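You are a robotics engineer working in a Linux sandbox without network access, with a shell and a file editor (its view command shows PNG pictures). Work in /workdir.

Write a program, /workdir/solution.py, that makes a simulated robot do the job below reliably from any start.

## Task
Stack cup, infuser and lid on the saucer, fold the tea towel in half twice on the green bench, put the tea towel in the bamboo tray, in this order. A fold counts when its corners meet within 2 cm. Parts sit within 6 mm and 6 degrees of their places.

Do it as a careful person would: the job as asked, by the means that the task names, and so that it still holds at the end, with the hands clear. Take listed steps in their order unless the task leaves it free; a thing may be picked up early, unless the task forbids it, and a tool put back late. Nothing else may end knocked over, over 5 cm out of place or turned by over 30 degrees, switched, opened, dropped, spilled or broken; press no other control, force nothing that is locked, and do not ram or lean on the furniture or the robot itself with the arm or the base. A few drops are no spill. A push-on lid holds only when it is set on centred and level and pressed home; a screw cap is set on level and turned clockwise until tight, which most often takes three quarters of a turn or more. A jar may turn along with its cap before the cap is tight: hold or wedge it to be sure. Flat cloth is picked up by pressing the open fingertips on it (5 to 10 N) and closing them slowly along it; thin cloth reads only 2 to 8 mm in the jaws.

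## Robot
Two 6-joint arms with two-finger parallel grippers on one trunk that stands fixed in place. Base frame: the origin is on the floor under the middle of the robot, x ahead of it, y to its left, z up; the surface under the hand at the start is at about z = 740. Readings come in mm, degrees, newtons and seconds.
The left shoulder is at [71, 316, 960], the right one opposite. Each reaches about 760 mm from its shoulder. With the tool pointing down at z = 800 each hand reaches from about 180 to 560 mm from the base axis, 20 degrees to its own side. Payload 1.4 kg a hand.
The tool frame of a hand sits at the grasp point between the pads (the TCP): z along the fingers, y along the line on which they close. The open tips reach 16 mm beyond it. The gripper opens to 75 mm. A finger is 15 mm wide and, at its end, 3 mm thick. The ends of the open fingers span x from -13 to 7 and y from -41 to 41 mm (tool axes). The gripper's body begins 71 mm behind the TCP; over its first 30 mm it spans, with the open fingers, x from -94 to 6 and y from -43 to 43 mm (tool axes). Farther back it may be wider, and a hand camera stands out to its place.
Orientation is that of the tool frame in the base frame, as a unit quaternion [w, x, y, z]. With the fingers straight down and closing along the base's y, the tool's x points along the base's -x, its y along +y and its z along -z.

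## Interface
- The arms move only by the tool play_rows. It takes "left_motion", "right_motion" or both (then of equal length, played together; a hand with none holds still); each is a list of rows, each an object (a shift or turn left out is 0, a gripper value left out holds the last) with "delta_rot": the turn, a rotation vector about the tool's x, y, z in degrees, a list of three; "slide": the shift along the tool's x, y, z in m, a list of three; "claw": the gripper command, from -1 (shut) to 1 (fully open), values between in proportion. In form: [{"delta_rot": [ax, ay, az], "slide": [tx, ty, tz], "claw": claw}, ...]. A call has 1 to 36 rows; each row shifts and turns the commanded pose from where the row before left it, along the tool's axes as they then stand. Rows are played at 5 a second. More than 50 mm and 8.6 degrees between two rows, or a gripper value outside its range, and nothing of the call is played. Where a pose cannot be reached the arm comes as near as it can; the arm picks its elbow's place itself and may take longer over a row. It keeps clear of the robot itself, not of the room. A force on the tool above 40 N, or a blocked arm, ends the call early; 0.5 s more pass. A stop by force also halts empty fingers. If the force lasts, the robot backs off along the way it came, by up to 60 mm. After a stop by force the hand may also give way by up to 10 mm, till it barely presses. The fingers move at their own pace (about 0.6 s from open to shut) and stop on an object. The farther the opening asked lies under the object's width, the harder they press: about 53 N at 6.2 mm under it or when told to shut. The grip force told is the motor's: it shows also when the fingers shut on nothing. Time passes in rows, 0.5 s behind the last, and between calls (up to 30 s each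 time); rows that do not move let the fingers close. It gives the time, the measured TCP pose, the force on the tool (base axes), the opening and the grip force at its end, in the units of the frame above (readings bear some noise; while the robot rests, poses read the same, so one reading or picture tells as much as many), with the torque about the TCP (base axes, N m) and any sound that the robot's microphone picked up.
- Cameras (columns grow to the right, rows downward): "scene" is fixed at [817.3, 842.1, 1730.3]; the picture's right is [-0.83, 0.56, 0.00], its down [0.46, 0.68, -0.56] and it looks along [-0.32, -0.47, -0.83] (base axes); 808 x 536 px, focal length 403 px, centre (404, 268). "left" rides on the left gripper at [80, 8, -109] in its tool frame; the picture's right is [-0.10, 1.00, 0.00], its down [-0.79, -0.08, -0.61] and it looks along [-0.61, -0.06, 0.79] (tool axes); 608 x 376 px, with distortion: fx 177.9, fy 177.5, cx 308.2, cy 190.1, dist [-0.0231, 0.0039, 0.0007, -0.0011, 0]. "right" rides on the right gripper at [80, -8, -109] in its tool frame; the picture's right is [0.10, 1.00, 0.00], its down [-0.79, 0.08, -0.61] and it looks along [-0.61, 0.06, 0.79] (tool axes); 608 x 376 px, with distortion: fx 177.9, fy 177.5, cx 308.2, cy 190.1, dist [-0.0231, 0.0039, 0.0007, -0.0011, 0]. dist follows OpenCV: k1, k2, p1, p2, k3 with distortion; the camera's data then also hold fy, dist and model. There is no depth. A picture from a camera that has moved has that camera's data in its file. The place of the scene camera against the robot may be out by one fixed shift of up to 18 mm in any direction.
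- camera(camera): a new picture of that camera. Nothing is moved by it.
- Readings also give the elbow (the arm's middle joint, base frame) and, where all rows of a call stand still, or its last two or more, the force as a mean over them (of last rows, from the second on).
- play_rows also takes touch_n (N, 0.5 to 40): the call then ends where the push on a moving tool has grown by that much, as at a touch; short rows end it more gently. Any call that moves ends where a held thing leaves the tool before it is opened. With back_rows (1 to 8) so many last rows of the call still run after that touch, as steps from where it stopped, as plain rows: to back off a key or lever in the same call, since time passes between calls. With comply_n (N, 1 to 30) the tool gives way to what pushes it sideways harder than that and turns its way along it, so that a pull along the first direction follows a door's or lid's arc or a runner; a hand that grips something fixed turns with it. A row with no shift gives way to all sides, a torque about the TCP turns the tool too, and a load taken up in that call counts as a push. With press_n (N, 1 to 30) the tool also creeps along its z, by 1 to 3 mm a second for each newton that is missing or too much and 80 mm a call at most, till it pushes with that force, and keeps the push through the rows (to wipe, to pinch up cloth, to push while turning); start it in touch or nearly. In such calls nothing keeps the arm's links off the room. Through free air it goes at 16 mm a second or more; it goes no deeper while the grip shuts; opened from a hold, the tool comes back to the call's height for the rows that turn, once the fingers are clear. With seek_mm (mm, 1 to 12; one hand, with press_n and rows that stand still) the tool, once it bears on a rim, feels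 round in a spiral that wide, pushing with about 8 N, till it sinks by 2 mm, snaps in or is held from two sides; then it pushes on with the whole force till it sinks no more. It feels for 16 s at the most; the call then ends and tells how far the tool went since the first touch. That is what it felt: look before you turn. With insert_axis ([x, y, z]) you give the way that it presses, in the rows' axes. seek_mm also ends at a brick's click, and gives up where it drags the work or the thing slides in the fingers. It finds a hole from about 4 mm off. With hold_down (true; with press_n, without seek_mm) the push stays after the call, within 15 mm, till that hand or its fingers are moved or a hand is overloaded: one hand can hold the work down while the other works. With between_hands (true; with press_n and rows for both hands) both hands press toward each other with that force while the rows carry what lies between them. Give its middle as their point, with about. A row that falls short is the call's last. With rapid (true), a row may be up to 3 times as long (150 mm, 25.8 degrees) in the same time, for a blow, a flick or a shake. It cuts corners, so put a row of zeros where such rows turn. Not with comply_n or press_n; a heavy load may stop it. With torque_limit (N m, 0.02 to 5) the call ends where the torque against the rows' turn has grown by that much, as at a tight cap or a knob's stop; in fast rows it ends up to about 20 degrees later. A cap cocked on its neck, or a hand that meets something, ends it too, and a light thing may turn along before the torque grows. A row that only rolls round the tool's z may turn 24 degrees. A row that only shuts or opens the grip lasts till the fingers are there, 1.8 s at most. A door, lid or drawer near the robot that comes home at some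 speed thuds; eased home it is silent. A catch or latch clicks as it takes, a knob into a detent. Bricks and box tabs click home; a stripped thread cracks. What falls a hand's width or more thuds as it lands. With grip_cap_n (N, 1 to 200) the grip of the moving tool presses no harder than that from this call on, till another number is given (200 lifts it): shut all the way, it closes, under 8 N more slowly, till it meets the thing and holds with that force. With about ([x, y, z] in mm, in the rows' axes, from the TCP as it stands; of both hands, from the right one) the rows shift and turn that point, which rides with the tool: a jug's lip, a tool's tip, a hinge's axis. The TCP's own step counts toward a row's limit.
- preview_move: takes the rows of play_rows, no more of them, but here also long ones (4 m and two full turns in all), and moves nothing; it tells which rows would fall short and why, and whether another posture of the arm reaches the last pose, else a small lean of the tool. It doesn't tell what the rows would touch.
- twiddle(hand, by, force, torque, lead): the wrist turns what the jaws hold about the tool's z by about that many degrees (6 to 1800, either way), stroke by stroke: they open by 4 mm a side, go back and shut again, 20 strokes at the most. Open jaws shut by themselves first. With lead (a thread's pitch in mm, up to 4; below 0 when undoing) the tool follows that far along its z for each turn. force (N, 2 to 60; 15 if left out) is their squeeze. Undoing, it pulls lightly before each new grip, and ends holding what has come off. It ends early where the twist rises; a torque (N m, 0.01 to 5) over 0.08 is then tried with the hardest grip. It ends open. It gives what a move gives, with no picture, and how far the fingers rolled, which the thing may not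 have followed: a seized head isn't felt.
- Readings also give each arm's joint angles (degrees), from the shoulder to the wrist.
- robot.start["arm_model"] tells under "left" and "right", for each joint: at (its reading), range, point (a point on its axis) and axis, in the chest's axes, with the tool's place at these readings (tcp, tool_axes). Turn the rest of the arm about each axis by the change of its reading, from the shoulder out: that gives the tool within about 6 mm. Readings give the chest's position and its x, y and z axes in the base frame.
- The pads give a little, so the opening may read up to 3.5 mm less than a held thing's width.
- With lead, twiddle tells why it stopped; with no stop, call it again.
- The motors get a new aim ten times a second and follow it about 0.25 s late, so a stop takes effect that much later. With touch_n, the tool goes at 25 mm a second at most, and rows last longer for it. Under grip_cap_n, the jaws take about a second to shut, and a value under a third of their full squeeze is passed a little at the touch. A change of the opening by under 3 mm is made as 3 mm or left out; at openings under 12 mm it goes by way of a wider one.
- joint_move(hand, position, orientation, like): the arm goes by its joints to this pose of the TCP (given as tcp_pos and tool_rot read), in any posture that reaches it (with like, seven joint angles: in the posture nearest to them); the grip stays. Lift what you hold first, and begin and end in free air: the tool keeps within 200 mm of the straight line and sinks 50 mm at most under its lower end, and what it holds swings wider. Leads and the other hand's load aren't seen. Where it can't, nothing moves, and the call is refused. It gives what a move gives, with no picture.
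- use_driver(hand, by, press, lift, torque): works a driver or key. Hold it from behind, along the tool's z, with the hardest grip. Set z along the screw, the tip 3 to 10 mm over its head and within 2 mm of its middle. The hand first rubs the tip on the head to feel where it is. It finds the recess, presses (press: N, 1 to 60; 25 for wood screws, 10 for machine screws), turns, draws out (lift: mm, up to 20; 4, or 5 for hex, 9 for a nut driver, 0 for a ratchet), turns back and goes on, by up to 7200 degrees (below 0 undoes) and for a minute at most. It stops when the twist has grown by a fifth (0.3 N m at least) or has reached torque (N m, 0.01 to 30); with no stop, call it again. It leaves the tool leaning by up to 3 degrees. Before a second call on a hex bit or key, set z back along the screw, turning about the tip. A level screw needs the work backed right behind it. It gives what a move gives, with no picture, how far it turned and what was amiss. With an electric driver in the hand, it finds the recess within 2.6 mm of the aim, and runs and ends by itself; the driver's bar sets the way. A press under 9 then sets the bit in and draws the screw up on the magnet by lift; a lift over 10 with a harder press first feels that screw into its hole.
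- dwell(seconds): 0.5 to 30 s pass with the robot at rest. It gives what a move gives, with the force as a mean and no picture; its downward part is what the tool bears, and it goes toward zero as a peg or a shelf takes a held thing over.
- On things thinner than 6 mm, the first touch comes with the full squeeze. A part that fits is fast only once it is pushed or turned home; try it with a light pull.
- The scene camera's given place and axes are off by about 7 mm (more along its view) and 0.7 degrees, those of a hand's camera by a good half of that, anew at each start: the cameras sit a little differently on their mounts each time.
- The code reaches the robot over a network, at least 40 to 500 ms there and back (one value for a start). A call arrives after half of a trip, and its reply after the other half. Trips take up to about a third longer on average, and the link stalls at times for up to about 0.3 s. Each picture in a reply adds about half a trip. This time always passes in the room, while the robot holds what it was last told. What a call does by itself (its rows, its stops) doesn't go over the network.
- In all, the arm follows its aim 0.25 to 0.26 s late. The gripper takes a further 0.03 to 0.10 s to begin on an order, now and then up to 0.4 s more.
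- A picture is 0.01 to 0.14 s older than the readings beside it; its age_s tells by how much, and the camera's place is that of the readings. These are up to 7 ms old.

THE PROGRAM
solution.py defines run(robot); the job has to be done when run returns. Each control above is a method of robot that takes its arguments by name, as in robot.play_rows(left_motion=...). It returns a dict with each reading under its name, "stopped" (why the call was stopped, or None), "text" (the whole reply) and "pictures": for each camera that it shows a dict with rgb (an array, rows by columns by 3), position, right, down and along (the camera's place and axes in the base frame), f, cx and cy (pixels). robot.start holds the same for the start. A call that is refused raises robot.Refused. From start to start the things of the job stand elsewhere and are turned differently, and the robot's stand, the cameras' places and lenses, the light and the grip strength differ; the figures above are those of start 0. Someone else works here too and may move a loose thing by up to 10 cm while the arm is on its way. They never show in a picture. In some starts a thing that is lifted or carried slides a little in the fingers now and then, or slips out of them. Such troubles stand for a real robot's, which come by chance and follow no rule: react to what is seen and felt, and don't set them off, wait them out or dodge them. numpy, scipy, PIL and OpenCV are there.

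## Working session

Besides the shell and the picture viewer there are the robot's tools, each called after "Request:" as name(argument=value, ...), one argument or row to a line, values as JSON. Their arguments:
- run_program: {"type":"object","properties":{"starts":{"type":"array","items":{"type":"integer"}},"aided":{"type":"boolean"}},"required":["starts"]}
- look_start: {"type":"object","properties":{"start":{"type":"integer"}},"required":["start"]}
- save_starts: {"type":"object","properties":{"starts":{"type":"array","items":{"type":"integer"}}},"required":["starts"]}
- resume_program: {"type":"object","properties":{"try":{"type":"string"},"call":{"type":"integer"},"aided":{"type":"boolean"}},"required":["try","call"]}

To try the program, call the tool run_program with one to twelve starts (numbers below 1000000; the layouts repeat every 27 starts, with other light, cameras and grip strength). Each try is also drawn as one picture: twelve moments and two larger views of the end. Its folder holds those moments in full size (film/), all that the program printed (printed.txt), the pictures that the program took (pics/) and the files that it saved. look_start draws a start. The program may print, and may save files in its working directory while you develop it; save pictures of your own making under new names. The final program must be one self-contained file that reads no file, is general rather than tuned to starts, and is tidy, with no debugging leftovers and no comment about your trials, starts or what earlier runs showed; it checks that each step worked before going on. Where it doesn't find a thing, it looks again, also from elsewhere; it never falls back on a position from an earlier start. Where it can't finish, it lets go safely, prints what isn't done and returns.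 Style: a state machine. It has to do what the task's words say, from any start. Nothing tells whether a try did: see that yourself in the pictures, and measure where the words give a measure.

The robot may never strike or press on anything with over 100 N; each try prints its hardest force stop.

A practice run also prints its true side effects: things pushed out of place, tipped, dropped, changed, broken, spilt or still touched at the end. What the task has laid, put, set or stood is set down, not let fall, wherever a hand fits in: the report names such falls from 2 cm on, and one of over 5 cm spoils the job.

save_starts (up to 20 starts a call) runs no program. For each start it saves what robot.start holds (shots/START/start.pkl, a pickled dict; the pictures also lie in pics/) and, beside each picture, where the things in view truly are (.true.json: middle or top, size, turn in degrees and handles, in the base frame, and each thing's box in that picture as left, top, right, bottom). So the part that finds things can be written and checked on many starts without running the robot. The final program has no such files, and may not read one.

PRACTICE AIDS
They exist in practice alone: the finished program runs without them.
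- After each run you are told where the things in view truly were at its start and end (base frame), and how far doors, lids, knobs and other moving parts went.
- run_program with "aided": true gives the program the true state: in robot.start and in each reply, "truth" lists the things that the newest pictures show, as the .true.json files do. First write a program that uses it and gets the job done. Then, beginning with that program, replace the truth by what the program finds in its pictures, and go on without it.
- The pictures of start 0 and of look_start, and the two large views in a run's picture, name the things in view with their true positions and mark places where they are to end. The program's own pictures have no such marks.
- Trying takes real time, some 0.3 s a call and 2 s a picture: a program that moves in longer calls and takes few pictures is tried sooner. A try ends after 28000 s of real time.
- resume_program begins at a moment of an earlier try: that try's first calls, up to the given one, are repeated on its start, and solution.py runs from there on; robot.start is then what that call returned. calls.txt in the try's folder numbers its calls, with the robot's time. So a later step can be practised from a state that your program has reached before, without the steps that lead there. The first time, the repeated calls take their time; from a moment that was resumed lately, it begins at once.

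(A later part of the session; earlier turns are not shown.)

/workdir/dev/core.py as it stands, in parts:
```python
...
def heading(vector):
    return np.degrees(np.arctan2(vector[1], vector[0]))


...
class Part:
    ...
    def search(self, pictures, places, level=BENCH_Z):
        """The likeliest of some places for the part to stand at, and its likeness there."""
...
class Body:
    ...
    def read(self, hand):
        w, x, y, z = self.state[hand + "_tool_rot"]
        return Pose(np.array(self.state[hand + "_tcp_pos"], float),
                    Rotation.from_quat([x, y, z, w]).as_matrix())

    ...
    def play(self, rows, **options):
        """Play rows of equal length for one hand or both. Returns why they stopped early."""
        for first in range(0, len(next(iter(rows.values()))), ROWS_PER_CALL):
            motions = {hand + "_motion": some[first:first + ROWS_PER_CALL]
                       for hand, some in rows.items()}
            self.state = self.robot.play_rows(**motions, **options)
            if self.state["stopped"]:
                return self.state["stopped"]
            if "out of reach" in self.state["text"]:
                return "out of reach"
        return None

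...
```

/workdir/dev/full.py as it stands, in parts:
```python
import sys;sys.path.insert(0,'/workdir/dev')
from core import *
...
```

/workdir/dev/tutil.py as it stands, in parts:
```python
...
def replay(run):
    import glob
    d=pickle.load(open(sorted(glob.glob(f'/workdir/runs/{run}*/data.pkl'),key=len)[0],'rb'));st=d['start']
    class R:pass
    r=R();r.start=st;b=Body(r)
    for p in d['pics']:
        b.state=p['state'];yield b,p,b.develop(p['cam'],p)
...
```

View /tmp/a.png

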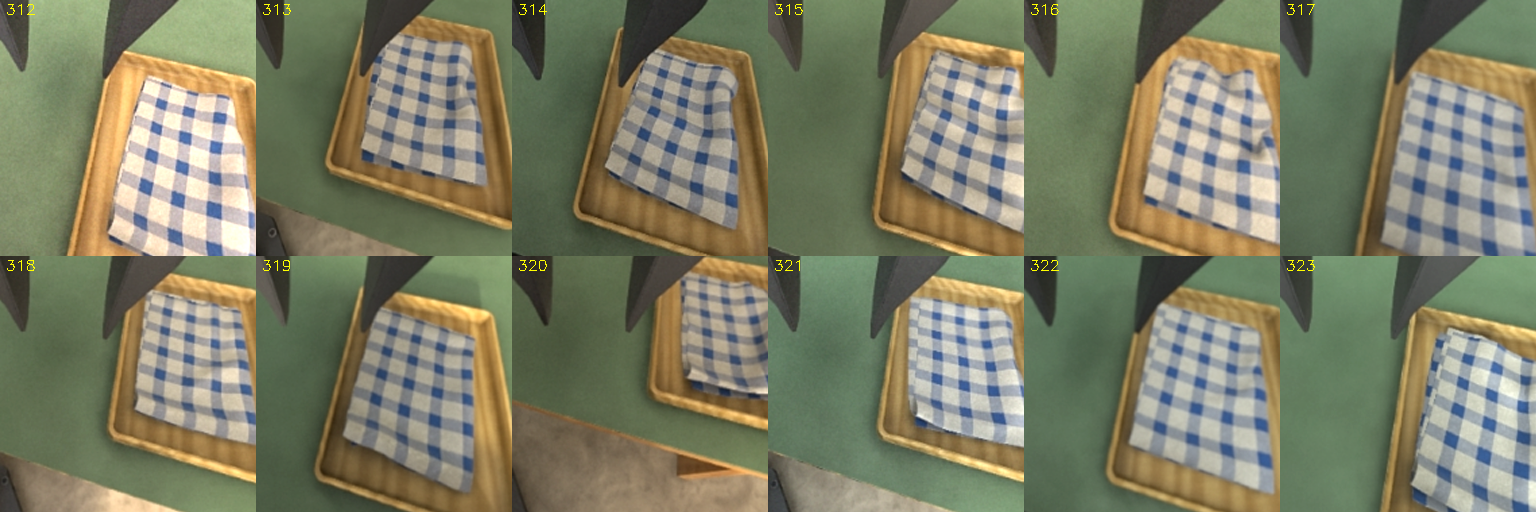

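```bash
cd /workdir && ls dev/bak; diff dev/bak/src_149/g_towel.py src/g_towel.py; cat > /tmp/tw.py <<'E'
import sys,glob,pickle,re;sys.path.insert(0,'/workdir/dev')
from core import *
def P(s):
    w,x,y,z=s['right_tool_rot'];R=Rotation.from_quat([x,y,z,w]).as_matrix();return np.array(s['right_tcp_pos'])+16*R[:,2],R
I=lambda a:str(np.round(a).astype(int).tolist()).replace(' ','')
for d in sorted(sum([glob.glob(f'/workdir/runs/{r}_start*') for r in sys.argv[1:]],[])):
    try: L=[e for e in pickle.load(open(d+'/data.pkl','rb'))['log'] if e and e[0]=='play_rows']
    except: continue
    N=open(d+'/notes.txt').read()
    e=re.search(r'!END \|\| GAP (\S+) (\S+) at (\S+) top (\S+)',N)
    if not e: continue
    tr=np.array(eval(re.findall(r' tray (\S+)',N)[-1])+[740]);li=re.findall(r'lined (\S+) (\S+) (\S+)',N)[-1]
    bt=re.search(r'BITTEN (\S+).*top (\S+)',N)
    for i,(n,k,s,tag) in enumerate(L):
        if 'press_n' in k and 'left_motion' not in k and len(k['right_motion'])>12 and 'slide' in k['right_motion'][0]:
            o=[]
            for j in (0,1,2):
                p,R=P(L[i+j][2]);o.append(I(p-tr)+I([np.degrees(np.arcsin(R[0,2])),np.degrees(np.arcsin(R[1,2])),heading(R[:,1])-90])+(f"{len(L[i+j][1]['right_motion'])}r" if j else ''))
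            print(d.split('/')[-1].replace('_start','_').ljust(7),e[1].rjust(4),'top',bt and bt[2][:3],e[4][:3],'w',bt and bt[1],'run',li[0][:2],*o,'corner',I((np.array(eval(e[3]))-tr)[:2]))
E
python3 /tmp/tw.py 144 146 155 156
```

```text
solution_149.py
src_128
src_139
src_144
src_145
src_147
src_149
16c16,17
< BITE, BITE_HEIGHT, BITE_PRESS = 50.0, 4.0, 12.0
---
> BITE, BITE_OPENING, BITE_HEIGHT, BITE_PRESS = 50.0, 66.0, 4.0, 12.0
> PINNING_MOMENT, ROLL_STEP, BITE_ASIDE, KEEP_HEIGHT = 0.15, 0.7, 0.0, 0
425c426
<     def bite_pose(self, inner, out, R, opening):
---
>     def bite_pose(self, inner, out, R, opening, lower=0.0):
427c428,429
<         lean = turn(min(20, heading([opening + 3, BITE_HEIGHT])) * np.cross(UP, out))
---
>         height = BITE_HEIGHT - lower * (1 if KEEP_HEIGHT else (opening + 3) / (BITE_OPENING + 3))
>         lean = turn(min(20, heading([opening + 3, height])) * np.cross(UP, out))
491,492c493,494
<         body.travel({hand: self.bite_pose(inner, out, R, BITE + 16).shifted(70 * UP)},
<                     self.blocks(), BITE + 16)
---
>         body.travel({hand: self.bite_pose(inner, out, R, BITE_OPENING).shifted(70 * UP)},
>                     self.blocks(), BITE_OPENING)
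495,496c497,499
<         note("bite at", inner, out)
<         start = self.bite_pose(inner, out, R, BITE + 16).shifted(2 * UP)
---
>         inner = inner + BITE_ASIDE * np.cross(UP, out)
>         note("bite at", inner, out, body.state[hand + "_moment"])
>         start = self.bite_pose(inner, out, R, BITE_OPENING).shifted(2 * UP)
497a501,506
>         lower = 0.0
>         while lower < 6 and np.cross(UP, out) @ body.state[hand + "_moment"] < PINNING_MOMENT:
>             poses = [self.bite_pose(inner, out, R, BITE_OPENING, lower + k * ROLL_STEP) for k in (0, 1)]
>             body.play({hand: [row(*poses), {}, {}]}, **pressing)
>             lower += ROLL_STEP
>             note("roll", lower, body.state[hand + "_moment"][0], body.state[hand + "_wrist_force"], 69 * body.pose(hand).R[2, 1], tips(body.pose(hand)))
500c509
<             poses = [self.bite_pose(inner, out, R, max(width, 6)) for width in widths]
---
>             poses = [self.bite_pose(inner, out, R, max(width, 6), lower) for width in widths]
504c513
<         note("!BITTEN", body.opening(hand))
---
>         note("!BITTEN", body.opening(hand), (tips(body.pose(hand)) - inner) @ out - 3, body.state[hand + "_wrist_force"])
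515,516c524,526
<         end = self.tray.middle + (self.size[0] / 4 + 14 - BITE) * way
<         stations = [(wall + past * way, height) for past, height in TOW_ARC]
---
>         aside = BITE_ASIDE * np.cross(UP, way)
>         end = self.tray.middle + (self.size[0] / 4 + 20 - BITE) * way + aside
>         stations = [(wall + past * way + aside, height) for past, height in TOW_ARC]
521c531
<             note("towed", body.opening(hand))
---
>             note("!towed", body.opening(hand))
144_162 14.6 top 762 774 w 8.90 run 58 [-16,205,3][-2,19,-4] [-1,141,52][0,3,0]9r [-3,-42,18][-2,2,1]13r corner [104,88]
144_166 11.9 top 778 777 w 3.20 run 15 [1,312,0][-1,21,-2] [6,127,55][1,0,3]15r [-1,-45,15][0,0,4]12r corner [105,75]
144_170  9.4 top 777 781 w 4.30 run 74 [4,236,2][0,22,-7] [12,134,53][2,0,-1]10r [6,-46,14][0,0,-2]12r corner [124,52]
144_171 13.9 top 777 776 w 4.10 run 80 [16,236,3][0,21,-14] [5,132,53][-1,0,-3]11r [-3,-40,16][-2,1,-3]12r corner [116,58]
144_172 13.0 top 775 782 w 4.00 run 74 [-11,233,0][1,20,-3] [1,133,53][2,-1,4]10r [1,-43,17][0,-1,4]12r corner [107,79]
144_181 10.2 top 778 777 w 3.60 run 77 [-9,232,-1][0,19,-2] [4,130,55][2,-2,3]10r [-4,-51,15][0,-2,3]12r corner [122,57]
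144_183  9.7 top 760 763 w 7.30 run 57 [-4,221,-1][2,20,-4] [10,130,51][4,-2,-3]10r [3,-46,19][1,-3,-3]12r corner [108,88]
144_185 12.9 top 774 779 w 3.40 run 13 [-21,299,4][-4,23,-6] [1,139,54][-3,2,2]14r [-2,-33,13][4,-8,3]12r corner [128,66]
144_188 12.2 top 775 777 w 4.30 run 79 [45,237,-1][1,20,-2] [6,127,53][2,-2,-1]11r [3,-54,16][0,-2,-1]12r corner [118,54]
146_54  10.7 top 761 765 w 6.60 run 59 [-16,218,5][-2,22,-4] [-2,131,53][0,0,1]9r [-4,-45,18][-2,1,1]12r corner [109,84]
146_55  11.8 top 777 781 w 4.00 run 81 [28,244,5][3,23,-12] [13,135,54][3,1,-5]11r [5,-45,13][2,1,-5]12r corner [122,53]
146_58  19.9 top 761 766 w 9.00 run 13 [-7,283,0][0,18,-2] [4,136,51][1,2,3]14r [1,-49,15][0,0,3]13r corner [116,94]
146_60  11.0 top 762 766 w 3.90 run 56 [-15,221,3][-1,23,-2] [-4,136,53][0,2,4]9r [-4,-44,18][1,1,3]12r corner [103,89]
146_64   9.2 top 761 773 w 6.30 run 52 [-16,214,2][-1,21,-2] [5,130,51][2,-1,4]9r [-1,-47,19][0,-2,4]12r corner [104,89]
146_67  11.8 top 778 782 w 4.40 run 78 [-1,237,2][2,23,-5] [9,133,50][3,1,1]10r [4,-49,17][2,1,0]13r corner [124,48]
146_69  15.0 top 775 777 w 7.40 run 82 [23,223,1][-4,17,-7] [4,132,54][-4,2,2]10r [1,-39,16][-6,2,2]12r corner [102,81]
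146_72  12.4 top 774 780 w 4.00 run 74 [-8,231,-2][-1,18,-2] [3,129,53][1,-2,2]10r [-3,-49,17][-2,-2,2]12r corner [106,75]
146_76   9.9 top 761 762 w 6.70 run 52 [9,228,9][6,24,-8] [20,143,55][6,1,-4]9r [16,-42,17][5,0,-4]13r corner [100,93]
146_78  11.6 top 774 782 w 3.80 run 77 [-10,237,3][-4,22,-2] [-4,137,52][-4,2,1]10r [0,-33,20][-3,3,0]12r corner [111,74]
155_300 18.2 top 767 772 w 4.20 run 53 [-5,218,-1][1,19,-7] [3,131,53][1,-3,-2]10r [-4,-49,16][-2,-2,-1]12r corner [103,90]
155_301 18.7 top 783 784 w 3.60 run 15 [0,319,1][-2,21,-1] [8,127,56][2,-1,3]15r [2,-47,17][-1,0,3]12r corner [100,64]
155_302 11.8 top 778 776 w 3.60 run 58 [-15,231,1][-4,21,-3] [1,132,51][-2,-1,2]10r [-4,-35,16][-4,1,2]12r corner [121,61]
155_303 14.3 top 764 768 w 3.90 run 55 [-17,225,5][-2,23,-2] [0,132,53][1,1,3]10r [-3,-48,17][0,1,3]13r corner [114,76]
155_304 21.9 top 762 768 w 8.30 run 51 [5,228,5][5,20,-6] [20,153,55][6,3,-1]9r [14,-40,17][5,-1,-2]13r corner [109,81]
155_305 14.6 top 776 784 w 8.50 run 78 [6,239,2][0,19,-4] [10,146,51][1,5,-1]11r [5,-41,13][0,1,-1]13r corner [110,72]
155_306 10.9 top 776 776 w 3.80 run 79 [12,244,3][-1,23,-10] [0,134,55][0,1,-3]11r [-7,-44,13][-2,2,-2]12r corner [124,44]
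155_307  9.7 top 765 764 w 4.20 run 57 [-5,232,0][-1,21,0] [6,136,52][2,-2,3]10r [3,-44,18][0,-1,3]12r corner [100,89]
155_308 15.3 top 776 772 w 8.00 run 79 [21,254,3][3,21,-8] [6,134,54][3,0,-2]11r [0,-40,16][1,0,-2]12r corner [107,67]
155_309 47.9 top 783 775 w 4.20 run 77 [11,234,-2][1,19,0] [17,123,52][4,-2,0]11r [9,-63,18][1,-3,1]13r corner [105,60]
155_310 20.9 top 761 766 w 4.70 run 54 [1,229,2][1,23,-3] [12,132,51][3,1,0]10r [9,-48,17][2,0,0]13r corner [112,76]
155_311 15.1 top 775 780 w 4.40 run 56 [1,240,0][1,21,-5] [10,138,51][3,-1,-2]10r [5,-37,15][1,-1,-1]12r corner [103,81]
156_312 14.5 top 778 776 w 4.10 run 76 [21,230,1][-5,19,-5] [4,127,54][-4,-1,2]10r [4,-44,16][-6,2,2]12r corner [122,49]
156_313 21.7 top 781 776 w 3.80 run 80 [-1,237,3][0,15,-3] [8,139,50][1,3,1]9r [3,-47,16][2,2,0]13r corner [109,65]
156_314 15.9 top 778 783 w 3.80 run 76 [9,230,0][-1,21,-5] [17,129,53][0,-1,0]10r [12,-52,15][-2,0,0]13r corner [126,48]
156_315 17.1 top 786 783 w 3.40 run 74 [13,228,0][-1,5,2] [14,131,51][1,-2,2]9r [9,-53,15][-2,-2,2]13r corner [128,45]
156_316 40.0 top 782 788 w 3.80 run 73 [0,233,-1][0,19,-2] [7,132,54][2,-2,3]10r [1,-54,16][0,-2,3]13r corner [109,48]
156_317 10.3 top 760 766 w 7.10 run 60 [-16,209,1][-2,12,-8] [-22,125,53][-2,-1,-1]9r [-31,-55,17][-4,1,-1]12r corner [98,76]
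156_318 10.9 top 778 767 w 3.40 run 55 [12,224,0][4,22,-5] [23,126,53][3,-4,-3]10r [21,-55,20][2,-3,-3]13r corner [114,77]
156_319  9.7 top 762 772 w 7.80 run 53 [18,221,6][4,15,-10] [37,143,54][6,3,-3]8r [28,-52,16][5,0,-3]13r corner [120,72]
156_320 23.4 top 774 782 w 3.80 run 15 [-5,313,3][-4,22,-5] [-7,139,55][-4,2,2]14r [-6,-46,13][5,-9,3]12r corner [105,64]
156_321 19.4 top 774 774 w 3.70 run 77 [-1,231,3][-4,12,-2] [-2,139,52][-4,3,0]9r [1,-38,15][-3,3,1]12r corner [103,78]
156_322 16.3 top 767 765 w 4.20 run 56 [12,223,5][3,23,-6] [25,136,53][4,1,-2]9r [18,-53,18][3,0,-2]13r corner [118,76]
156_323 29.6 top 775 781 w 4.20 run 10 [31,277,0][0,11,-3] [18,132,52][2,-1,-1]12r [11,-53,15][0,-2,-1]13r corner [124,58]
```

```bash
cd /workdir && cat > /tmp/tv.py <<'E'
import sys,glob,re,numpy as np
for d in sorted(sum([glob.glob(f'/workdir/runs/{r}_start*') for r in sys.argv[1:]],[])):
    try: L=open(d+'/notes.txt').read().split('\n')
    except: continue
    N='\n'.join(L);e=re.search(r'!END \|\| GAP (\S+) (\S+) at (\S+) top (\S+)',N);bt=re.search(r'BITTEN (\S+).*at (\S+) top (\S+)',N)
    if not e or not bt: continue
    i=[k for k,l in enumerate(L) if 'bite at' in l or 'BITTEN' in l][0]
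    T=[l for l in L[:i] if re.search(r'\] towel ',l)]
    f=lambda l:' '.join(l.split()[3:8])
    c=re.search(r'at (\S+) top (\S+)',T[-1]);ba=re.search(r'bite at (\S+) (\S+)',N)
    dist=(np.array(eval(c[1]))-eval(ba[1]))@-np.array(eval(ba[2])) if ba else 0
    print(d.split('/')[-1].replace('_start','_').ljust(7),e[1].rjust(4),'top',bt[3][:3],'w',bt[1],'run',re.findall(r'lined (\S+)',N)[-1][:3],f(T[-2]),'|',f(T[-1]),'corner',c[1],'top',c[2][:3],f'dist {dist:.0f}',re.findall(r'\] turn (.*) \[',N)[-1:])
E
python3 /tmp/tv.py 146 155 156
```

```text
146_54  10.7 top 761 w 6.60 run 59. [442,-62] yaw -2.1 d[226,223] w[176,173] | [442,-59] yaw -1.3 d[233,227] w[179,180] corner [556,17,742] top 758 dist 116 ['87.86 0 0 50 20']
146_55  11.8 top 777 w 4.00 run 81. [366,-150] yaw -6.0 d[224,228] w[160,160] | [367,-151] yaw -4.9 d[234,228] w[162,164] corner [485,-91,744] top 755 dist 103 ['89.02 20 0 50 5']
146_58  19.9 top 761 w 9.00 run 135 [389,-234] yaw -4.1 d[225,229] w[175,177] | [389,-233] yaw -4.0 d[228,231] w[177,177] corner [506,-158,743] top 757 dist 126 ['89.53 0 80 50 20']
146_60  11.0 top 762 w 3.90 run 56. [397,-166] yaw -4.2 d[230,227] w[178,175] | [396,-165] yaw -4.3 d[232,230] w[182,177] corner [511,-93,742] top 756 dist 123 ['87.04 0 0 50 20']
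146_64   9.2 top 761 w 6.30 run 52. [437,-115] yaw -3.7 d[227,220] w[173,180] | [437,-113] yaw -3.0 d[228,222] w[173,186] corner [550,-36,742] top 760 dist 129 ['89.83 0 0 50 20']
146_67  11.8 top 778 w 4.40 run 78. [442,-150] yaw -4.1 d[222,225] w[157,162] | [441,-151] yaw -3.5 d[223,229] w[163,168] corner [558,-87,743] top 755 dist 109 ['90.84 0 0 50 20']
146_69  15.0 top 775 w 7.40 run 82. [375,-142] yaw -6.4 d[228,225] w[160,160] | [374,-143] yaw -5.9 d[236,227] w[163,164] corner [491,-83,743] top 763 dist 103 ['90.76 20 0 50 5']
146_72  12.4 top 774 w 4.00 run 74. [394,-207] yaw -3.8 d[229,230] w[162,154] | [393,-204] yaw -3.5 d[232,230] w[165,163] corner [508,-139,744] top 757 dist 109 ['92.98 0 0 50 20']
146_76   9.9 top 761 w 6.70 run 52. [386,-126] yaw -5.9 d[235,228] w[178,176] | [385,-124] yaw -5.6 d[233,233] w[181,179] corner [502,-54,742] top 755 dist 123 ['89.07 0 0 50 20']
146_78  11.6 top 774 w 3.80 run 77. [444,-203] yaw -0.9 d[224,225] w[160,160] | [443,-202] yaw -0.3 d[228,227] w[164,166] corner [556,-132,743] top 755 dist 103 ['90.94 0 0 50 20']
155_300 18.2 top 767 w 4.20 run 53. [395,-116] yaw -3.7 d[234,224] w[174,178] | [395,-115] yaw -2.9 d[233,228] w[173,181] corner [510,-39,743] top 756 dist 121 ['91.06 0 0 50 20']
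155_301 18.7 top 783 w 3.60 run 155 [395,-222] yaw -1.7 d[233,224] w[157,162] | [395,-224] yaw -1.6 d[233,228] w[161,169] corner [508,-157,743] top 755 dist 101 ['90.82 0 80 50 20']
155_302 11.8 top 778 w 3.60 run 58. [444,-64] yaw -2.8 d[224,227] w[172,173] | [444,-62] yaw -1.4 d[231,229] w[167,183] corner [559,14,744] top 756 dist 111 ['91.30 0 0 50 20']
155_303 14.3 top 764 w 3.90 run 55. [393,-165] yaw -2.7 d[232,228] w[175,178] | [393,-164] yaw -2.9 d[234,231] w[180,179] corner [506,-86,743] top 756 dist 124 ['90.27 0 0 50 20']
155_304 21.9 top 762 w 8.30 run 51. [384,-73] yaw -3.5 d[232,225] w[172,180] | [383,-72] yaw -3.4 d[232,226] w[171,181] corner [499,3,742] top 756 dist 116 ['89.78 0 0 50 20']
155_305 14.6 top 776 w 8.50 run 78. [395,-151] yaw -1.9 d[227,227] w[160,159] | [394,-153] yaw -1.9 d[228,230] w[163,166] corner [508,-85,742] top 756 dist 86 ['90.06 0 0 50 20']
155_306 10.9 top 776 w 3.80 run 79. [372,-104] yaw -4.9 d[231,230] w[151,161] | [372,-105] yaw -5.0 d[233,231] w[162,166] corner [490,-41,744] top 755 dist 103 ['92.30 20 0 50 5']
155_307  9.7 top 765 w 4.20 run 57. [438,-115] yaw -2.7 d[230,225] w[173,177] | [438,-112] yaw -2.6 d[231,228] w[179,183] corner [552,-38,742] top 756 dist 117 ['90.59 0 0 50 20']
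155_308 15.3 top 776 w 8.00 run 79. [369,-153] yaw -5.6 d[229,231] w[159,161] | [369,-154] yaw -5.5 d[230,231] w[163,165] corner [485,-93,743] top 756 dist 90 ['90.97 20 0 50 5']
155_309 47.9 top 783 w 4.20 run 77. [385,-193] yaw -0.3 d[228,230] w[160,164] | [384,-193] yaw -0.1 d[228,235] w[164,166] corner [495,-121,743] top 755 dist 100 ['90.65 0 0 50 20']
155_310 20.9 top 761 w 4.70 run 54. [436,-167] yaw -2.6 d[232,225] w[175,178] | [435,-166] yaw -1.9 d[231,228] w[172,183] corner [549,-87,743] top 756 dist 120 ['90.55 0 0 50 20']
155_311 15.1 top 775 w 4.40 run 56. [440,-119] yaw -2.5 d[231,223] w[174,177] | [439,-115] yaw -2.4 d[231,227] w[179,183] corner [554,-42,743] top 756 dist 111 ['91.49 0 0 50 20']
156_312 14.5 top 778 w 4.10 run 76. [368,-149] yaw -3.3 d[229,235] w[158,161] | [368,-149] yaw -3.1 d[231,236] w[162,164] corner [483,-85,743] top 760 dist 107 ['93.29 20 0 50 5']
156_313 21.7 top 781 w 3.80 run 80. [444,-102] yaw -3.0 d[222,228] w[155,160] | [443,-103] yaw -2.7 d[227,229] w[162,166] corner [558,-37,743] top 756 dist 110 ['91.23 0 0 50 20']
156_314 15.9 top 778 w 3.80 run 76. [401,-101] yaw -3.0 d[230,229] w[156,158] | [400,-103] yaw -3.1 d[233,231] w[161,165] corner [515,-37,744] top 758 dist 108 ['89.31 0 0 50 20']
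156_315 17.1 top 786 w 3.40 run 74. [400,-202] yaw 0.3 d[222,230] w[161,163] | [399,-200] yaw 0.7 d[227,232] w[164,166] corner [510,-128,744] top 758 dist 105 ['90.95 0 0 50 20']
156_316 40.0 top 782 w 3.80 run 73. [394,-155] yaw -3.2 d[229,228] w[159,162] | [394,-155] yaw -2.6 d[230,231] w[162,166] corner [509,-88,743] top 756 dist 110 ['89.90 0 0 50 20']
156_317 10.3 top 760 w 7.10 run 60. [369,-151] yaw -5.7 d[233,233] w[172,176] | [370,-151] yaw -5.4 d[233,232] w[172,176] corner [492,-77,742] top 756 dist 124 ['90.80 20 0 50 5']
156_318 10.9 top 778 w 3.40 run 55. [433,-217] yaw -1.5 d[237,214] w[168,180] | [430,-216] yaw -0.5 d[238,222] w[162,187] corner [542,-132,744] top 777 dist 122 ['89.30 0 0 50 20']
156_319  9.7 top 762 w 7.80 run 53. [383,-121] yaw -5.9 d[233,224] w[170,182] | [381,-120] yaw -5.6 d[234,229] w[172,183] corner [499,-48,742] top 759 dist 123 ['89.29 0 0 50 20']
156_320 23.4 top 774 w 3.80 run 156 [506,-173] yaw -4.2 d[216,239] w[163,162] | [505,-172] yaw -4.7 d[216,239] w[167,169] corner [617,-112,742] top 766 dist 105 ['88.39 0 80 50 20']
156_321 19.4 top 774 w 3.70 run 77. [445,-201] yaw 0.1 d[222,227] w[159,167] | [444,-201] yaw 0.7 d[231,222] w[163,173] corner [556,-131,742] top 756 dist 104 ['94.72 0 0 50 20']
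156_322 16.3 top 767 w 4.20 run 56. [390,-168] yaw -3.6 d[234,226] w[174,173] | [389,-167] yaw -2.7 d[233,229] w[172,179] corner [506,-92,743] top 755 dist 125 ['89.20 0 0 50 20']
156_323 29.6 top 775 w 4.20 run 106 [367,-169] yaw -3.7 d[229,236] w[180,162] | [368,-168] yaw -4.1 d[231,236] w[184,162] corner [485,-96,743] top 756 dist 98 ['88.65 20 40 50 5']
```

```bash
cd /workdir && for s in 320 321; do echo == $s; grep -vE "station|state |tray |easing" runs/156_start$s/notes.txt | cut -c1-200 | head -62; done; echo; grep -h "PINCHED" runs/15[56]_start*/notes.txt runs/14[67]_start*/notes.txt | awk '{print $4,$5,$6}' | grep -v "^\[[012]\.[0-9],[012]\." | head -70 | column -c 200
```

```text
== 320
[9 6] towel [517,-145] yaw 0.1 d[309,308] w[459,460] || err [[1,-1],[-2,0],[-2,2],[4,2]] top 752.0
[9 6] !FOUND 0 [517,-145] yaw 0.1 d[309,308] w[459,460] || [[362,-373,741],[673,-374,741],[672,84,741],[358,82,743]] top 752.0
[10 6] slide [-54.4,15.1,0.0] 0
[15 11] towel [517,-145] yaw -0.1 d[309,308] w[457,460] || err [[0,-1],[-2,-1],[-2,1],[4,2]] top 752.0
[21 20] pressed [-0.3,0.1,-0.6] [-1.4,0.0,0.4]
[28 26] towel [476,-136] yaw -0.4 d[316,317] w[456,453] || err [[-2,-1],[0,2],[-1,-1],[-1,-1]] top 743.0
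[28 26] !FOUND 0 [476,-136] yaw -0.4 d[316,317] w[456,453] || [[319,-362,741],[633,-365,741],[637,90,741],[321,94,743]] top 743.0
[34 30] towel [476,-135] yaw -0.5 d[316,317] w[457,456] || err [[-2,0],[0,1],[0,2],[-1,1]] top 743.0
[40 40] pressed [-0.5,-0.1,1.7] [4.9,1.0,3.3]
[44 48] PINCHED [2.4,2.1] [1.6,-4.8] 38.93 [482,-136] yaw 0.0 d[318,318] w[415,420] || err [[-2,0],[0,0],[1,0],[0,-2]] top 758.0
[44 48] way -15 0 0 0
[45 48] way -21 0 0 0
[46 48] way -15 0 0 25
[47 48] way -15 0 25 0
[48 48] way -21 0 0 25
[49 48] way -21 0 25 0
[50 48] way -15 0 0 50
[51 48] way -15 0 25 25
[52 48] way -15 0 50 0
[53 48] way -15 12 0 0
[54 48] way -21 0 0 50
[55 48] way -21 0 25 25
[56 48] way -21 0 50 0
[57 48] way -15 0 25 50
[58 48] way -15 0 50 25
[59 48] way -15 0 75 0
[60 48] way -21 12 0 0
[62 60] hang [2.4,2.1]
[74 81] ledge 0.41 -0.31 [409.2,-4.7,763.0] [648.4,-92.7,760.7]
[78 84] ledge 0.88 -0.20 [411.3,-2.5,763.5] [648.8,-91.7,763.8]
[82 87] ledge 0.81 -0.24 [412.3,0.1,763.5] [649.6,-89.6,763.8]
[86 90] ledge 1.07 1.66 [413.9,3.6,763.9] [650.7,-86.8,763.1]
[89 92] ledge 1.15 2.25 [414.3,5.0,763.9] [652.6,-84.7,764.0]
[93 95] ledge 1.52 2.50 [415.3,8.3,763.8] [652.5,-81.5,762.1]
[97 98] ledge 1.95 7.06 [416.7,11.3,765.1] [653.7,-77.9,763.8]
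[100 100] ledge 3.92 7.20 [417.3,14.3,764.2] [654.7,-78.5,764.4]
[109 110] towel [502,-113] yaw -21.2 d[318,318] w[229,230] || HALF [2,6,2] [2,9,1] yaw -21.1 at [[314,-162,741],[608,-277,741]] top 754.0
[109 110] !FOUND 1 [502,-113] yaw -21.2 d[318,318] w[229,230] || HALF [2,6,2] [2,9,1] yaw -21.1 at [[314,-162,741],[608,-277,741]] top 754.0
[115 116] towel [503,-112] yaw -20.9 d[323,322] w[221,223] || HALF [2,6,2] [2,9,1] yaw -21.1 at [[314,-162,741],[608,-278,741]] top 754.0
[115 116] side left -4.98 [543.6,-9.1,740.0]
[115 116] side right -4.24 [463.8,-215.8,740.0]
[121 125] pressed [0.3,-3.1,-0.1] [-2.5,0.5,-0.1]
[122 125] corner 0.43 [460.0,-219.0,740.2] 0.35 -0.08 11.90 12.10
[126 133] PINCHED [4.5,4.5] [-5.2,-2.7] 24.79 [507,-115] yaw -22.8 d[298,299] w[225,214] || HALF [-2,8,1] [4,10,1] yaw -22.4 at [[334,-168,741],[595,-278,741]] top 772.0
[128 137] hang [1.8,4.5]
[139 153] towel [437,-109] yaw -0.6 d[158,164] w[241,241] || GAP 26.6 [[-10,8,-2],[2,4,4],[5,-13,0],[4,2,-2]] at [511,-222,742] top 769.0
[139 153] !FOUND 2 [437,-109] yaw -0.6 d[158,164] w[241,241] || GAP 26.6 [[-10,8,-2],[2,4,4],[5,-13,0],[4,2,-2]] at [511,-222,742] top 769.0
[140 153] lined 306.44 144.25 -178.17
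[141 153] turn 88.39 0 80 50 20 [501.4,-171.4,740.0]
[146 160] towel [436,-104] yaw -1.0 d[166,167] w[253,249] || GAP 26.6 [[-10,8,-2],[2,4,4],[5,-13,0],[4,2,-2]] at [511,-222,742] top 769.0
[152 169] pressed [-0.6,1.0,2.1] [-1.4,-0.2,0.6]
[160 180] towel [506,-173] yaw -4.2 d[216,239] w[163,162] || GAP 26.4 [[-8,-10,-1],[-7,4,2],[15,3,0],[1,3,-1]] at [617,-112,742] top 766.0
[160 180] !FOUND 2 [506,-173] yaw -4.2 d[216,239] w[163,162] || GAP 26.4 [[-8,-10,-1],[-7,4,2],[15,3,0],[1,3,-1]] at [617,-112,742] top 766.0
[161 180] lined 156.23 1.97 -94.28
[166 184] towel [505,-172] yaw -4.7 d[216,239] w[167,169] || GAP 26.4 [[-8,-10,-1],[-7,4,2],[15,3,0],[1,3,-1]] at [617,-112,742] top 766.0
[166 184] bite at [506.6,-206.2,740.0] [-0.1,-1.0,0.0] [-0.0,0.0,0.0]
[170 192] pressed [-0.7,0.6,-3.3]
[171 193] roll 0.70 -0.34 [-0.8,-0.1,12.3] 3.94 [503.4,-238.1,740.6]
[172 194] roll 1.40 -0.23 [3.4,0.1,13.8] 3.68 [503.3,-237.7,740.6]
[173 196] roll 2.10 0.06 [3.8,-1.9,12.6] 3.14 [503.4,-237.2,740.3]
[174 197] roll 2.80 0.38 [-1.5,-3.6,11.9] 2.73 [503.5,-236.8,740.1]
[175 202] !BITTEN 3.80 -0.93 [-2.1,-3.0,12.8] || GAP 25.1 [[-7,-10,-1],[-8,3,2],[15,3,0],[1,4,-1]] at [610,-111,742] top 774.0
== 321
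[9 6] towel [447,-90] yaw -0.1 d[309,309] w[458,458] || err [[1,-2],[-2,1],[-2,3],[3,2]] top 752.0
[9 6] !FOUND 0 [447,-90] yaw -0.1 d[309,309] w[458,458] || [[292,-317,741],[603,-320,741],[604,137,741],[290,137,743]] top 752.0
[15 10] towel [448,-90] yaw -0.4 d[309,307] w[457,461] || err [[1,-1],[-2,-1],[-1,3],[7,3]] top 752.0
[21 18] pressed [1.1,0.1,2.7] [4.4,0.5,3.4]
[25 27] PINCHED [2.6,2.2] [4.9,-0.9] 38.88 [454,-90] yaw 0.9 d[316,313] w[417,424] || err [[0,1],[0,1],[0,3],[4,2]] top 757.0
[25 27] way -15 0 0 0
[26 27] way -21 0 0 0
[27 27] way -15 0 0 25
[28 27] way -15 0 25 0
[29 27] way -27 0 0 0
[31 33] hang [2.2,2.2]
[43 52] ledge 0.95 2.63 [374.1,72.2,764.1] [595.2,-42.3,764.4]
[47 54] ledge 1.32 2.77 [375.2,73.6,763.3] [594.3,-42.8,761.4]
[51 57] ledge 0.91 2.31 [378.2,74.8,764.0] [595.9,-37.8,764.9]
[55 59] ledge 1.02 2.55 [378.7,79.1,764.8] [597.6,-36.2,763.7]
[59 62] ledge 1.01 2.82 [380.0,81.4,763.7] [598.9,-32.6,762.5]
[63 65] ledge 1.40 2.56 [380.6,84.4,763.8] [600.6,-29.9,763.7]
[66 66] ledge 1.44 2.57 [383.0,86.9,764.0] [601.5,-28.0,764.0]
[70 68] ledge 1.26 2.90 [385.9,89.2,764.7] [601.9,-25.4,763.4]
[74 71] ledge 2.30 2.88 [385.3,93.3,763.5] [604.6,-22.7,764.0]
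[77 73] ledge 5.08 4.56 [387.4,94.3,764.4] [605.7,-20.7,763.2]
[86 81] towel [453,-40] yaw -27.5 d[319,317] w[229,228] || HALF [-2,8,1] [-2,4,2] yaw -27.8 at [[262,-69,741],[543,-215,741]] top 752.0
[86 81] !FOUND 1 [453,-40] yaw -27.5 d[319,317] w[229,228] || HALF [-2,8,1] [-2,4,2] yaw -27.8 at [[262,-69,741],[543,-215,741]] top 752.0
[92 87] towel [453,-40] yaw -27.6 d[324,323] w[227,225] || HALF [-2,8,1] [-2,4,2] yaw -27.8 at [[262,-69,741],[543,-216,741]] top 752.0
[92 87] side left -4.55 [506.1,59.6,740.0]
[92 87] side right -4.01 [400.2,-139.6,740.0]
[98 94] pressed [0.3,-0.6,-0.6] [-0.9,0.5,-0.6]
[99 94] corner 1.53 [397.3,-142.5,739.4] 0.26 -0.05 11.70 8.90
[105 101] pressed [0.8,-0.3,-0.4] [3.0,3.3,-0.2]
[106 101] corner -0.40 [402.0,-138.5,740.0] 0.31 0.09 11.60 10.50
[110 105] PINCHED [0.0,3.0] [-11.4,-6.3] 16.64 [456,-41] yaw -29.6 d[293,321] w[218,226] || HALF [-5,9,1] [-1,5,2] yaw -29.7 at [[278,-78,741],[522,-216,741]] top 759.0
[118 120] towel [456,-39] yaw -27.4 d[307,314] w[227,227] || HALF [-5,9,1] [-1,5,2] yaw -27.9 at [[270,-75,741],[537,-215,741]] top 756.0
[118 120] !FOUND 1 [456,-39] yaw -27.4 d[307,314] w[227,227] || HALF [-5,9,1] [-1,5,2] yaw -27.9 at [[270,-75,741],[537,-215,741]] top 756.0
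[124 125] towel [455,-38] yaw -27.8 d[312,322] w[224,225] || HALF [-5,9,1] [-1,5,2] yaw -27.9 at [[270,-75,741],[537,-215,741]] top 756.0
[124 125] side left -4.51 [508.0,59.5,740.0]
[124 125] side right -0.72 [402.2,-136.8,740.0]
[130 133] pressed [0.4,-0.3,0.4] [0.8,2.8,-0.1]
[131 133] corner 0.21 [402.6,-134.3,740.0] -0.07 0.19 12.20 10.20
[135 140] PINCHED [4.4,4.1] [1.7,-10.2] 29.92 [458,-38] yaw -26.9 d[282,292] w[223,222] || HALF [-7,9,2] [0,6,2] yaw -27.1 at [[288,-83,741],[526,-204,741]] top 771.0
[137 144] hang [4.1,4.1]
[148 159] towel [414,-35] yaw -2.6 d[166,158] w[224,240] || GAP 24.1 [[-14,1,-1],[-4,-4,2],[9,-1,0],[9,4,-1]] at [479,-154,742] top 760.0
[148 159] !FOUND 2 [414,-35] yaw -2.6 d[166,158] w[224,240] || GAP 24.1 [[-14,1,-1],[-4,-4,2],[9,-1,0],[9,4,-1]] at [479,-154,742] top 760.0
[149 159] lined 325.79 112.76 175.07
[150 159] turn 94.72 0 0 50 20 [446.8,-202.4,740.0]
[155 165] towel [412,-33] yaw -1.6 d[172,164] w[217,246] || GAP 24.1 [[-14,1,-1],[-4,-4,2],[9,-1,0],[9,4,-1]] at [479,-154,742] top 760.0
[161 173] pressed [-0.1,-1.1,2.1] [-0.8,0.4,0.2]
[169 184] towel [445,-201] yaw 0.1 d[222,227] w[159,167] || GAP 24.0 [[0,-15,-1],[4,-3,2],[0,9,0],[-5,8,-1]] at [556,-131,742] top 756.0
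[169 184] !FOUND 2 [445,-201] yaw 0.1 d[222,227] w[159,167] || GAP 24.0 [[0,-15,-1],[4,-3,2],[0,9,0],[-5,8,-1]] at [556,-131,742] top 756.0
[170 184] lined 77.10 0.73 -91.46
[175 188] towel [444,-201] yaw 0.7 d[231,222] w[163,173] || GAP 24.0 [[0,-15,-1],[4,-3,2],[0,9,0],[-5,8,-1]] at [556,-131,742] top 756.0
[175 188] bite at [449.2,-235.0,740.0] [-0.0,-1.0,0.0] [0.0,0.0,0.0]
[181 196] pressed [-1.4,0.9,-3.5]
[182 197] roll 0.70 -0.28 [-0.3,-0.7,14.4] 3.70 [447.0,-267.2,740.5]
[183 198] roll 1.40 -0.02 [3.5,-1.4,14.7] 3.17 [447.0,-266.9,740.4]
[184 200] roll 2.10 0.27 [3.4,-2.8,13.4] 3.04 [447.0,-266.8,740.5]
[185 204] !BITTEN 3.70 2.45 [3.2,-2.9,12.5] || GAP 24.0 [[1,-15,-1],[1,-4,3],[1,9,0],[-4,9,-1]] at [555,-131,742] top 774.0
[187 207] !towed 3.70 || GAP 24.0 [[1,-15,-1],[1,-4,3],[1,9,0],[-4,9,-1]] at [549,-237,742] top 823.0
[189 210] !towed 3.70 || GAP 19.1 [[0,-10,-2],[3,-8,2],[1,9,0],[-4,8,-2]] at [549,-394,748] top 787.0
[193 215] !END || GAP 19.4 [[0,-10,-2],[3,-7,2],[1,9,0],[-4,9,-2]] at [549,-393,748] top 774.0
[199 218] towel [444,-488] yaw 3.3 d[224,224] w[158,156] || GAP 19.4 [[0,-10,-2],[3,-7,2],[1,9,0],[-4,9,-2]] at [549,-393,748] top 774.0
[199 218] !FOUND 2 [444,-488] yaw 3.3 d[224,224] w[158,156] || GAP 19.4 [[0,-10,-2],[3,-7,2],[1,9,0],[-4,9,-2]] at [549,-393,748] top 774.0
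bash: column: command not found
```

```bash
cd /workdir && cat > /tmp/lp.py <<'E'
import sys,glob,re,numpy as np
rows=[]
for d in sorted(sum([glob.glob(f'/workdir/runs/{r}_start*') for r in sys.argv[1:]],[])):
    try: L=open(d+'/notes.txt').read().split('\n')
    except: continue
    cur=None
    for l in L:
        t=l.split()
        if len(t)<3: continue
        if t[2]=='towel': yaw=float(t[5])
        if t[2]=='side' and t[3]=='left': cur={'d':d.split('/')[-1].replace('_start','_'),'side':float(t[4]),'yaw':yaw,'n':0}
        if cur is None: continue
        if t[2]=='pressed' and len(t)>4:
            a=np.radians(cur['yaw']);v=np.array(eval(t[3]));cur['in']=round(float(v@[np.sin(a),-np.cos(a),0]),1);cur['dz']=v[2];cur['n']+=1
        if t[2]=='corner' and len(t)>8: cur['M']=t[5];cur['F']=t[7]
        if t[2]=='PINCHED': cur['w']=eval(t[3]);cur['drawn']=t[5];rows.append(cur)
        if t[2]=='hang': cur['hang']=eval(t[3])
        if t[2]=='!FOUND':
            g=re.search(r'GAP (\S+) (\S+)',l);cur['gap']=g[1] if g else '-';cur['C']=g[2] if g else '';cur['dep']=t[7];cur=None
for r in sorted(rows,key=lambda r:r.get('in',0)): print(r['d'].ljust(7),'in',r.get('in'),'dz',r.get('dz'),'side',r['side'],'n',r['n'],'M',r.get('M'),'w',r['w'],r.get('hang'),'dr',r['drawn'],'gap',r.get('gap'),r.get('dep'))
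E
python3 /tmp/lp.py 144 146 147 155 156
```

```text
156_322 in -1.4 dz 0.0 side -4.03 n 2 M 0.08 w [4.2, 4.5] [3.6, 4.2] dr 30.44 gap 15.3 d[156,153]
147_87  in -1.2 dz 1.0 side -4.19 n 3 M -0.20 w [3.8, 4.1] [3.5, 3.8] dr 34.19 gap None None
155_300 in -1.1 dz -0.3 side -4.41 n 3 M 0.23 w [3.3, 2.8] [3.3, 2.8] dr 32.28 gap 15.3 d[161,151]
156_315 in -1.0 dz 0.5 side -4.86 n 1 M 0.05 w [3.8, 5.3] [3.4, 4.9] dr 31.13 gap 14.5 d[163,155]
144_162 in -0.9 dz 0.2 side -3.65 n 6 M 0.20 w [4.6, 3.8] [4.1, 3.5] dr 30.48 gap 13.4 d[156,151]
146_76  in -0.7 dz -1.5 side -4.3 n 1 M 0.07 w [3.8, 3.0] [3.5, 3.0] dr 32.62 gap 14.9 d[161,156]
156_313 in -0.7 dz -0.6 side -4.79 n 3 M 0.26 w [2.8, 3.4] [2.8, 3.2] dr 32.39 gap 16.8 d[160,151]
144_188 in -0.6 dz -1.2 side -4.33 n 4 M 0.28 w [3.5, 4.3] [3.5, 4.3] dr 28.70 gap 14.5 d[160,160]
146_78  in -0.6 dz -0.1 side -4.27 n 3 M -0.07 w [3.5, 4.5] [3.5, 4.2] dr 30.32 gap 14.7 d[157,158]
147_100 in -0.6 dz 0.9 side -4.09 n 3 M 0.08 w [4.3, 4.6] [3.8, 4.6] dr 30.63 gap 15.4 d[160,155]
155_302 in -0.6 dz 0.0 side -4.29 n 1 M 0.30 w [4.0, 3.2] [3.6, 3.2] dr 30.52 gap 14.7 d[161,150]
156_323 in -0.6 dz -1.5 side -4.35 n 3 M 0.10 w [3.8, 4.5] [3.8, 4.5] dr 31.16 gap 14.5 d[162,157]
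147_88  in -0.5 dz -0.5 side -4.6 n 2 M 0.18 w [4.3, 4.3] [3.9, 4.3] dr 31.83 gap 14.7 d[163,151]
155_306 in -0.5 dz 0.3 side -4.88 n 2 M -0.35 w [4.1, 4.9] [3.5, 4.6] dr 30.43 gap 12.7 d[162,156]
156_317 in -0.5 dz -0.7 side -4.23 n 2 M -0.08 w [4.0, 4.0] [3.7, 4.0] dr 31.86 gap 16.7 d[164,160]
147_89  in -0.4 dz 1.0 side -4.73 n 5 M 0.27 w [4.0, 4.8] [3.5, 4.8] dr 28.34 gap 13.4 d[163,153]
144_175 in -0.3 dz 0.9 side -5.79 n 3 M 0.10 w [3.2, 7.4] None dr 18.20 gap - d[294,284]
146_60  in -0.3 dz 0.6 side -4.11 n 6 M -0.26 w [3.6, 4.2] [3.4, 4.2] dr 31.46 gap 18.4 d[158,157]
146_64  in -0.2 dz -0.6 side -4.36 n 1 M -0.10 w [4.1, 4.8] [3.3, 4.4] dr 30.43 gap 16.7 d[161,151]
146_67  in -0.2 dz -0.9 side -4.09 n 4 M 0.06 w [4.2, 4.9] [3.6, 4.9] dr 31.45 gap 14.5 d[160,153]
156_312 in -0.2 dz -0.6 side 0.3 n 3 M 0.35 w [3.7, 4.4] [3.3, 4.1] dr 29.20 gap 13.2 d[162,157]
144_170 in -0.1 dz 0.7 side -4.69 n 1 M -0.12 w [4.3, 3.6] [3.6, 3.2] dr 30.44 gap 11.2 d[158,156]
144_183 in -0.1 dz -1.4 side -3.9 n 6 M 0.27 w [3.2, 4.1] [3.2, 4.1] dr 33.78 gap 18.9 d[158,157]
146_55  in -0.1 dz -0.1 side -5.11 n 4 M 0.06 w [4.0, 3.4] [3.7, 3.4] dr 30.23 gap 13.2 d[157,155]
155_303 in -0.1 dz -0.0 side -3.76 n 1 M 0.11 w [4.1, 4.6] [3.6, 4.5] dr 31.93 gap 16.2 d[162,153]
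156_314 in -0.1 dz -0.1 side -4.42 n 5 M -0.12 w [4.1, 4.6] [3.5, 4.3] dr 29.32 gap 15.2 d[159,152]
156_316 in -0.1 dz 0.3 side -3.99 n 1 M -0.02 w [4.2, 3.2] [3.8, 2.9] dr 31.93 gap 17.1 d[162,156]
156_321 in -0.1 dz -0.4 side -4.55 n 2 M 0.31 w [0.0, 3.0] None dr 16.64 gap - d[307,314]
144_171 in 0.0 dz -0.4 side -3.91 n 1 M 0.11 w [3.8, 4.4] [3.5, 4.3] dr 31.18 gap 12.0 d[166,159]
144_172 in 0.1 dz 0.1 side -4.05 n 1 M 0.02 w [4.2, 3.3] [3.7, 3.1] dr 30.18 gap 19.3 d[158,153]
146_69  in 0.1 dz 1.0 side -5.01 n 1 M -0.13 w [2.5, 2.8] [1.9, 2.8] dr 28.08 gap 17.6 d[160,155]
147_83  in 0.1 dz 0.8 side -4.64 n 1 M -0.36 w [2.9, 3.2] [1.9, 3.2] dr 29.79 gap 16.6 d[163,161]
147_84  in 0.1 dz 0.1 side -4.44 n 2 M 0.03 w [2.7, 3.1] [2.7, 2.7] dr 28.11 gap 12.4 d[157,151]
156_321 in 0.1 dz 0.4 side -4.51 n 1 M -0.07 w [4.4, 4.1] [4.1, 4.1] dr 29.92 gap 24.1 d[166,158]
155_305 in 0.2 dz 0.0 side -4.41 n 1 M 0.13 w [5.0, 4.9] [2.7, 4.8] dr 31.64 gap 18.9 d[162,155]
155_307 in 0.2 dz 0.3 side -4.35 n 6 M 0.10 w [4.5, 4.5] [3.9, 4.3] dr 29.35 gap 15.0 d[159,152]
155_309 in 0.2 dz -1.3 side -3.79 n 1 M -0.13 w [3.5, 4.8] [3.4, 4.6] dr 31.84 gap 16.7 d[163,158]
156_318 in 0.2 dz -1.0 side -4.78 n 2 M 0.16 w [3.4, 3.4] [3.0, 3.4] dr 30.48 gap 16.7 d[158,154]
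156_319 in 0.2 dz -1.3 side -9.49 n 2 M 0.28 w [3.8, 4.1] [3.5, 4.1] dr 28.23 gap 18.0 d[163,154]
146_54  in 0.3 dz 0.8 side -3.88 n 4 M 0.39 w [4.0, 4.6] [4.0, 4.6] dr 29.89 gap 19.2 d[159,152]
146_57  in 0.3 dz 0.3 side -3.26 n 2 M 0.09 w [3.3, 2.6] [3.3, 2.6] dr 22.07 gap - d[232,206]
155_308 in 0.3 dz -0.6 side -4.18 n 1 M 0.05 w [3.5, 3.5] [3.5, 3.1] dr 31.50 gap 17.3 d[159,158]
155_311 in 0.3 dz 0.0 side -4.45 n 3 M 0.19 w [3.6, 4.4] [3.4, 4.4] dr 32.55 gap 16.2 d[161,153]
155_301 in 0.4 dz -1.5 side -5.16 n 1 M 0.25 w [0.6, 4.2] None dr 18.04 gap - d[304,314]
144_166 in 0.5 dz -1.1 side -4.82 n 1 M 0.06 w [2.8, 5.5] [2.5, 5.5] dr 27.37 gap 14.7 d[161,149]
144_175 in 0.5 dz 0.3 side -2.73 n 2 M 0.25 w [4.6, 2.3] [4.4, 2.3] dr 24.36 gap 43.4 d[162,154]
147_82  in 0.5 dz 0.2 side -4.78 n 4 M 0.17 w [4.1, 4.4] [3.7, 4.1] dr 29.64 gap 12.4 d[160,156]
144_181 in 0.6 dz 0.4 side -3.95 n 1 M 0.05 w [3.8, 3.1] [3.4, 3.1] dr 33.25 gap 18.1 d[159,154]
146_72  in 0.6 dz -0.3 side -3.6 n 1 M -0.30 w [2.9, 3.4] [2.9, 3.1] dr 28.16 gap 13.8 d[158,161]
147_81  in 0.6 dz 0.6 side -4.82 n 1 M -0.02 w [2.8, 6.2] [2.5, 6.2] dr 28.51 gap 20.3 d[161,152]
146_58  in 0.7 dz -0.9 side -5.4 n 1 M 0.33 w [0.0, 2.0] None dr 17.67 gap - d[310,317]
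146_77  in 0.7 dz -1.4 side -4.02 n 2 M 0.02 w [3.8, 2.4] [3.6, 2.4] dr 30.95 gap - d[233,173]
155_304 in 0.7 dz 0.5 side -4.13 n 1 M 0.12 w [4.2, 4.4] [3.7, 4.2] dr 34.32 gap 17.8 d[161,155]
155_310 in 0.7 dz 0.6 side -5.14 n 1 M 0.18 w [4.2, 4.7] [3.4, 4.4] dr 32.20 gap 16.7 d[161,154]
144_175 in 0.8 dz 0.6 side -4.02 n 1 M 0.03 w [4.2, 3.6] None dr 32.94 gap - d[290,293]
146_58  in 1.0 dz 0.2 side -4.7 n 3 M 0.23 w [2.8, 2.8] [2.6, 2.8] dr 24.84 gap 15.1 d[159,155]
147_94  in 1.0 dz -0.5 side -3.68 n 2 M 0.22 w [4.4, 3.5] [3.7, 3.0] dr 31.05 gap 15.0 d[158,155]
147_99  in 1.1 dz -0.0 side -2.14 n 2 M -0.00 w [2.6, 2.6] [2.6, 1.9] dr 19.12 gap 63.0 d[142,169]
155_301 in 1.5 dz -1.4 side -5.48 n 1 M 0.23 w [3.4, 2.9] [3.2, 2.8] dr 28.24 gap 18.1 d[160,154]
156_320 in 2.8 dz -0.1 side -4.98 n 1 M 0.35 w [4.5, 4.5] [1.8, 4.5] dr 24.79 gap 26.6 d[158,164]
147_104 in 3.8 dz -0.6 side -5.44 n 2 M 0.44 w [1.6, 3.4] [1.6, 2.8] dr 27.51 gap 25.6 d[158,160]
144_185 in 4.7 dz -0.0 side -6.66 n 3 M 0.24 w [2.9, 2.9] [2.5, 2.7] dr 28.64 gap 17.8 d[160,158]
```

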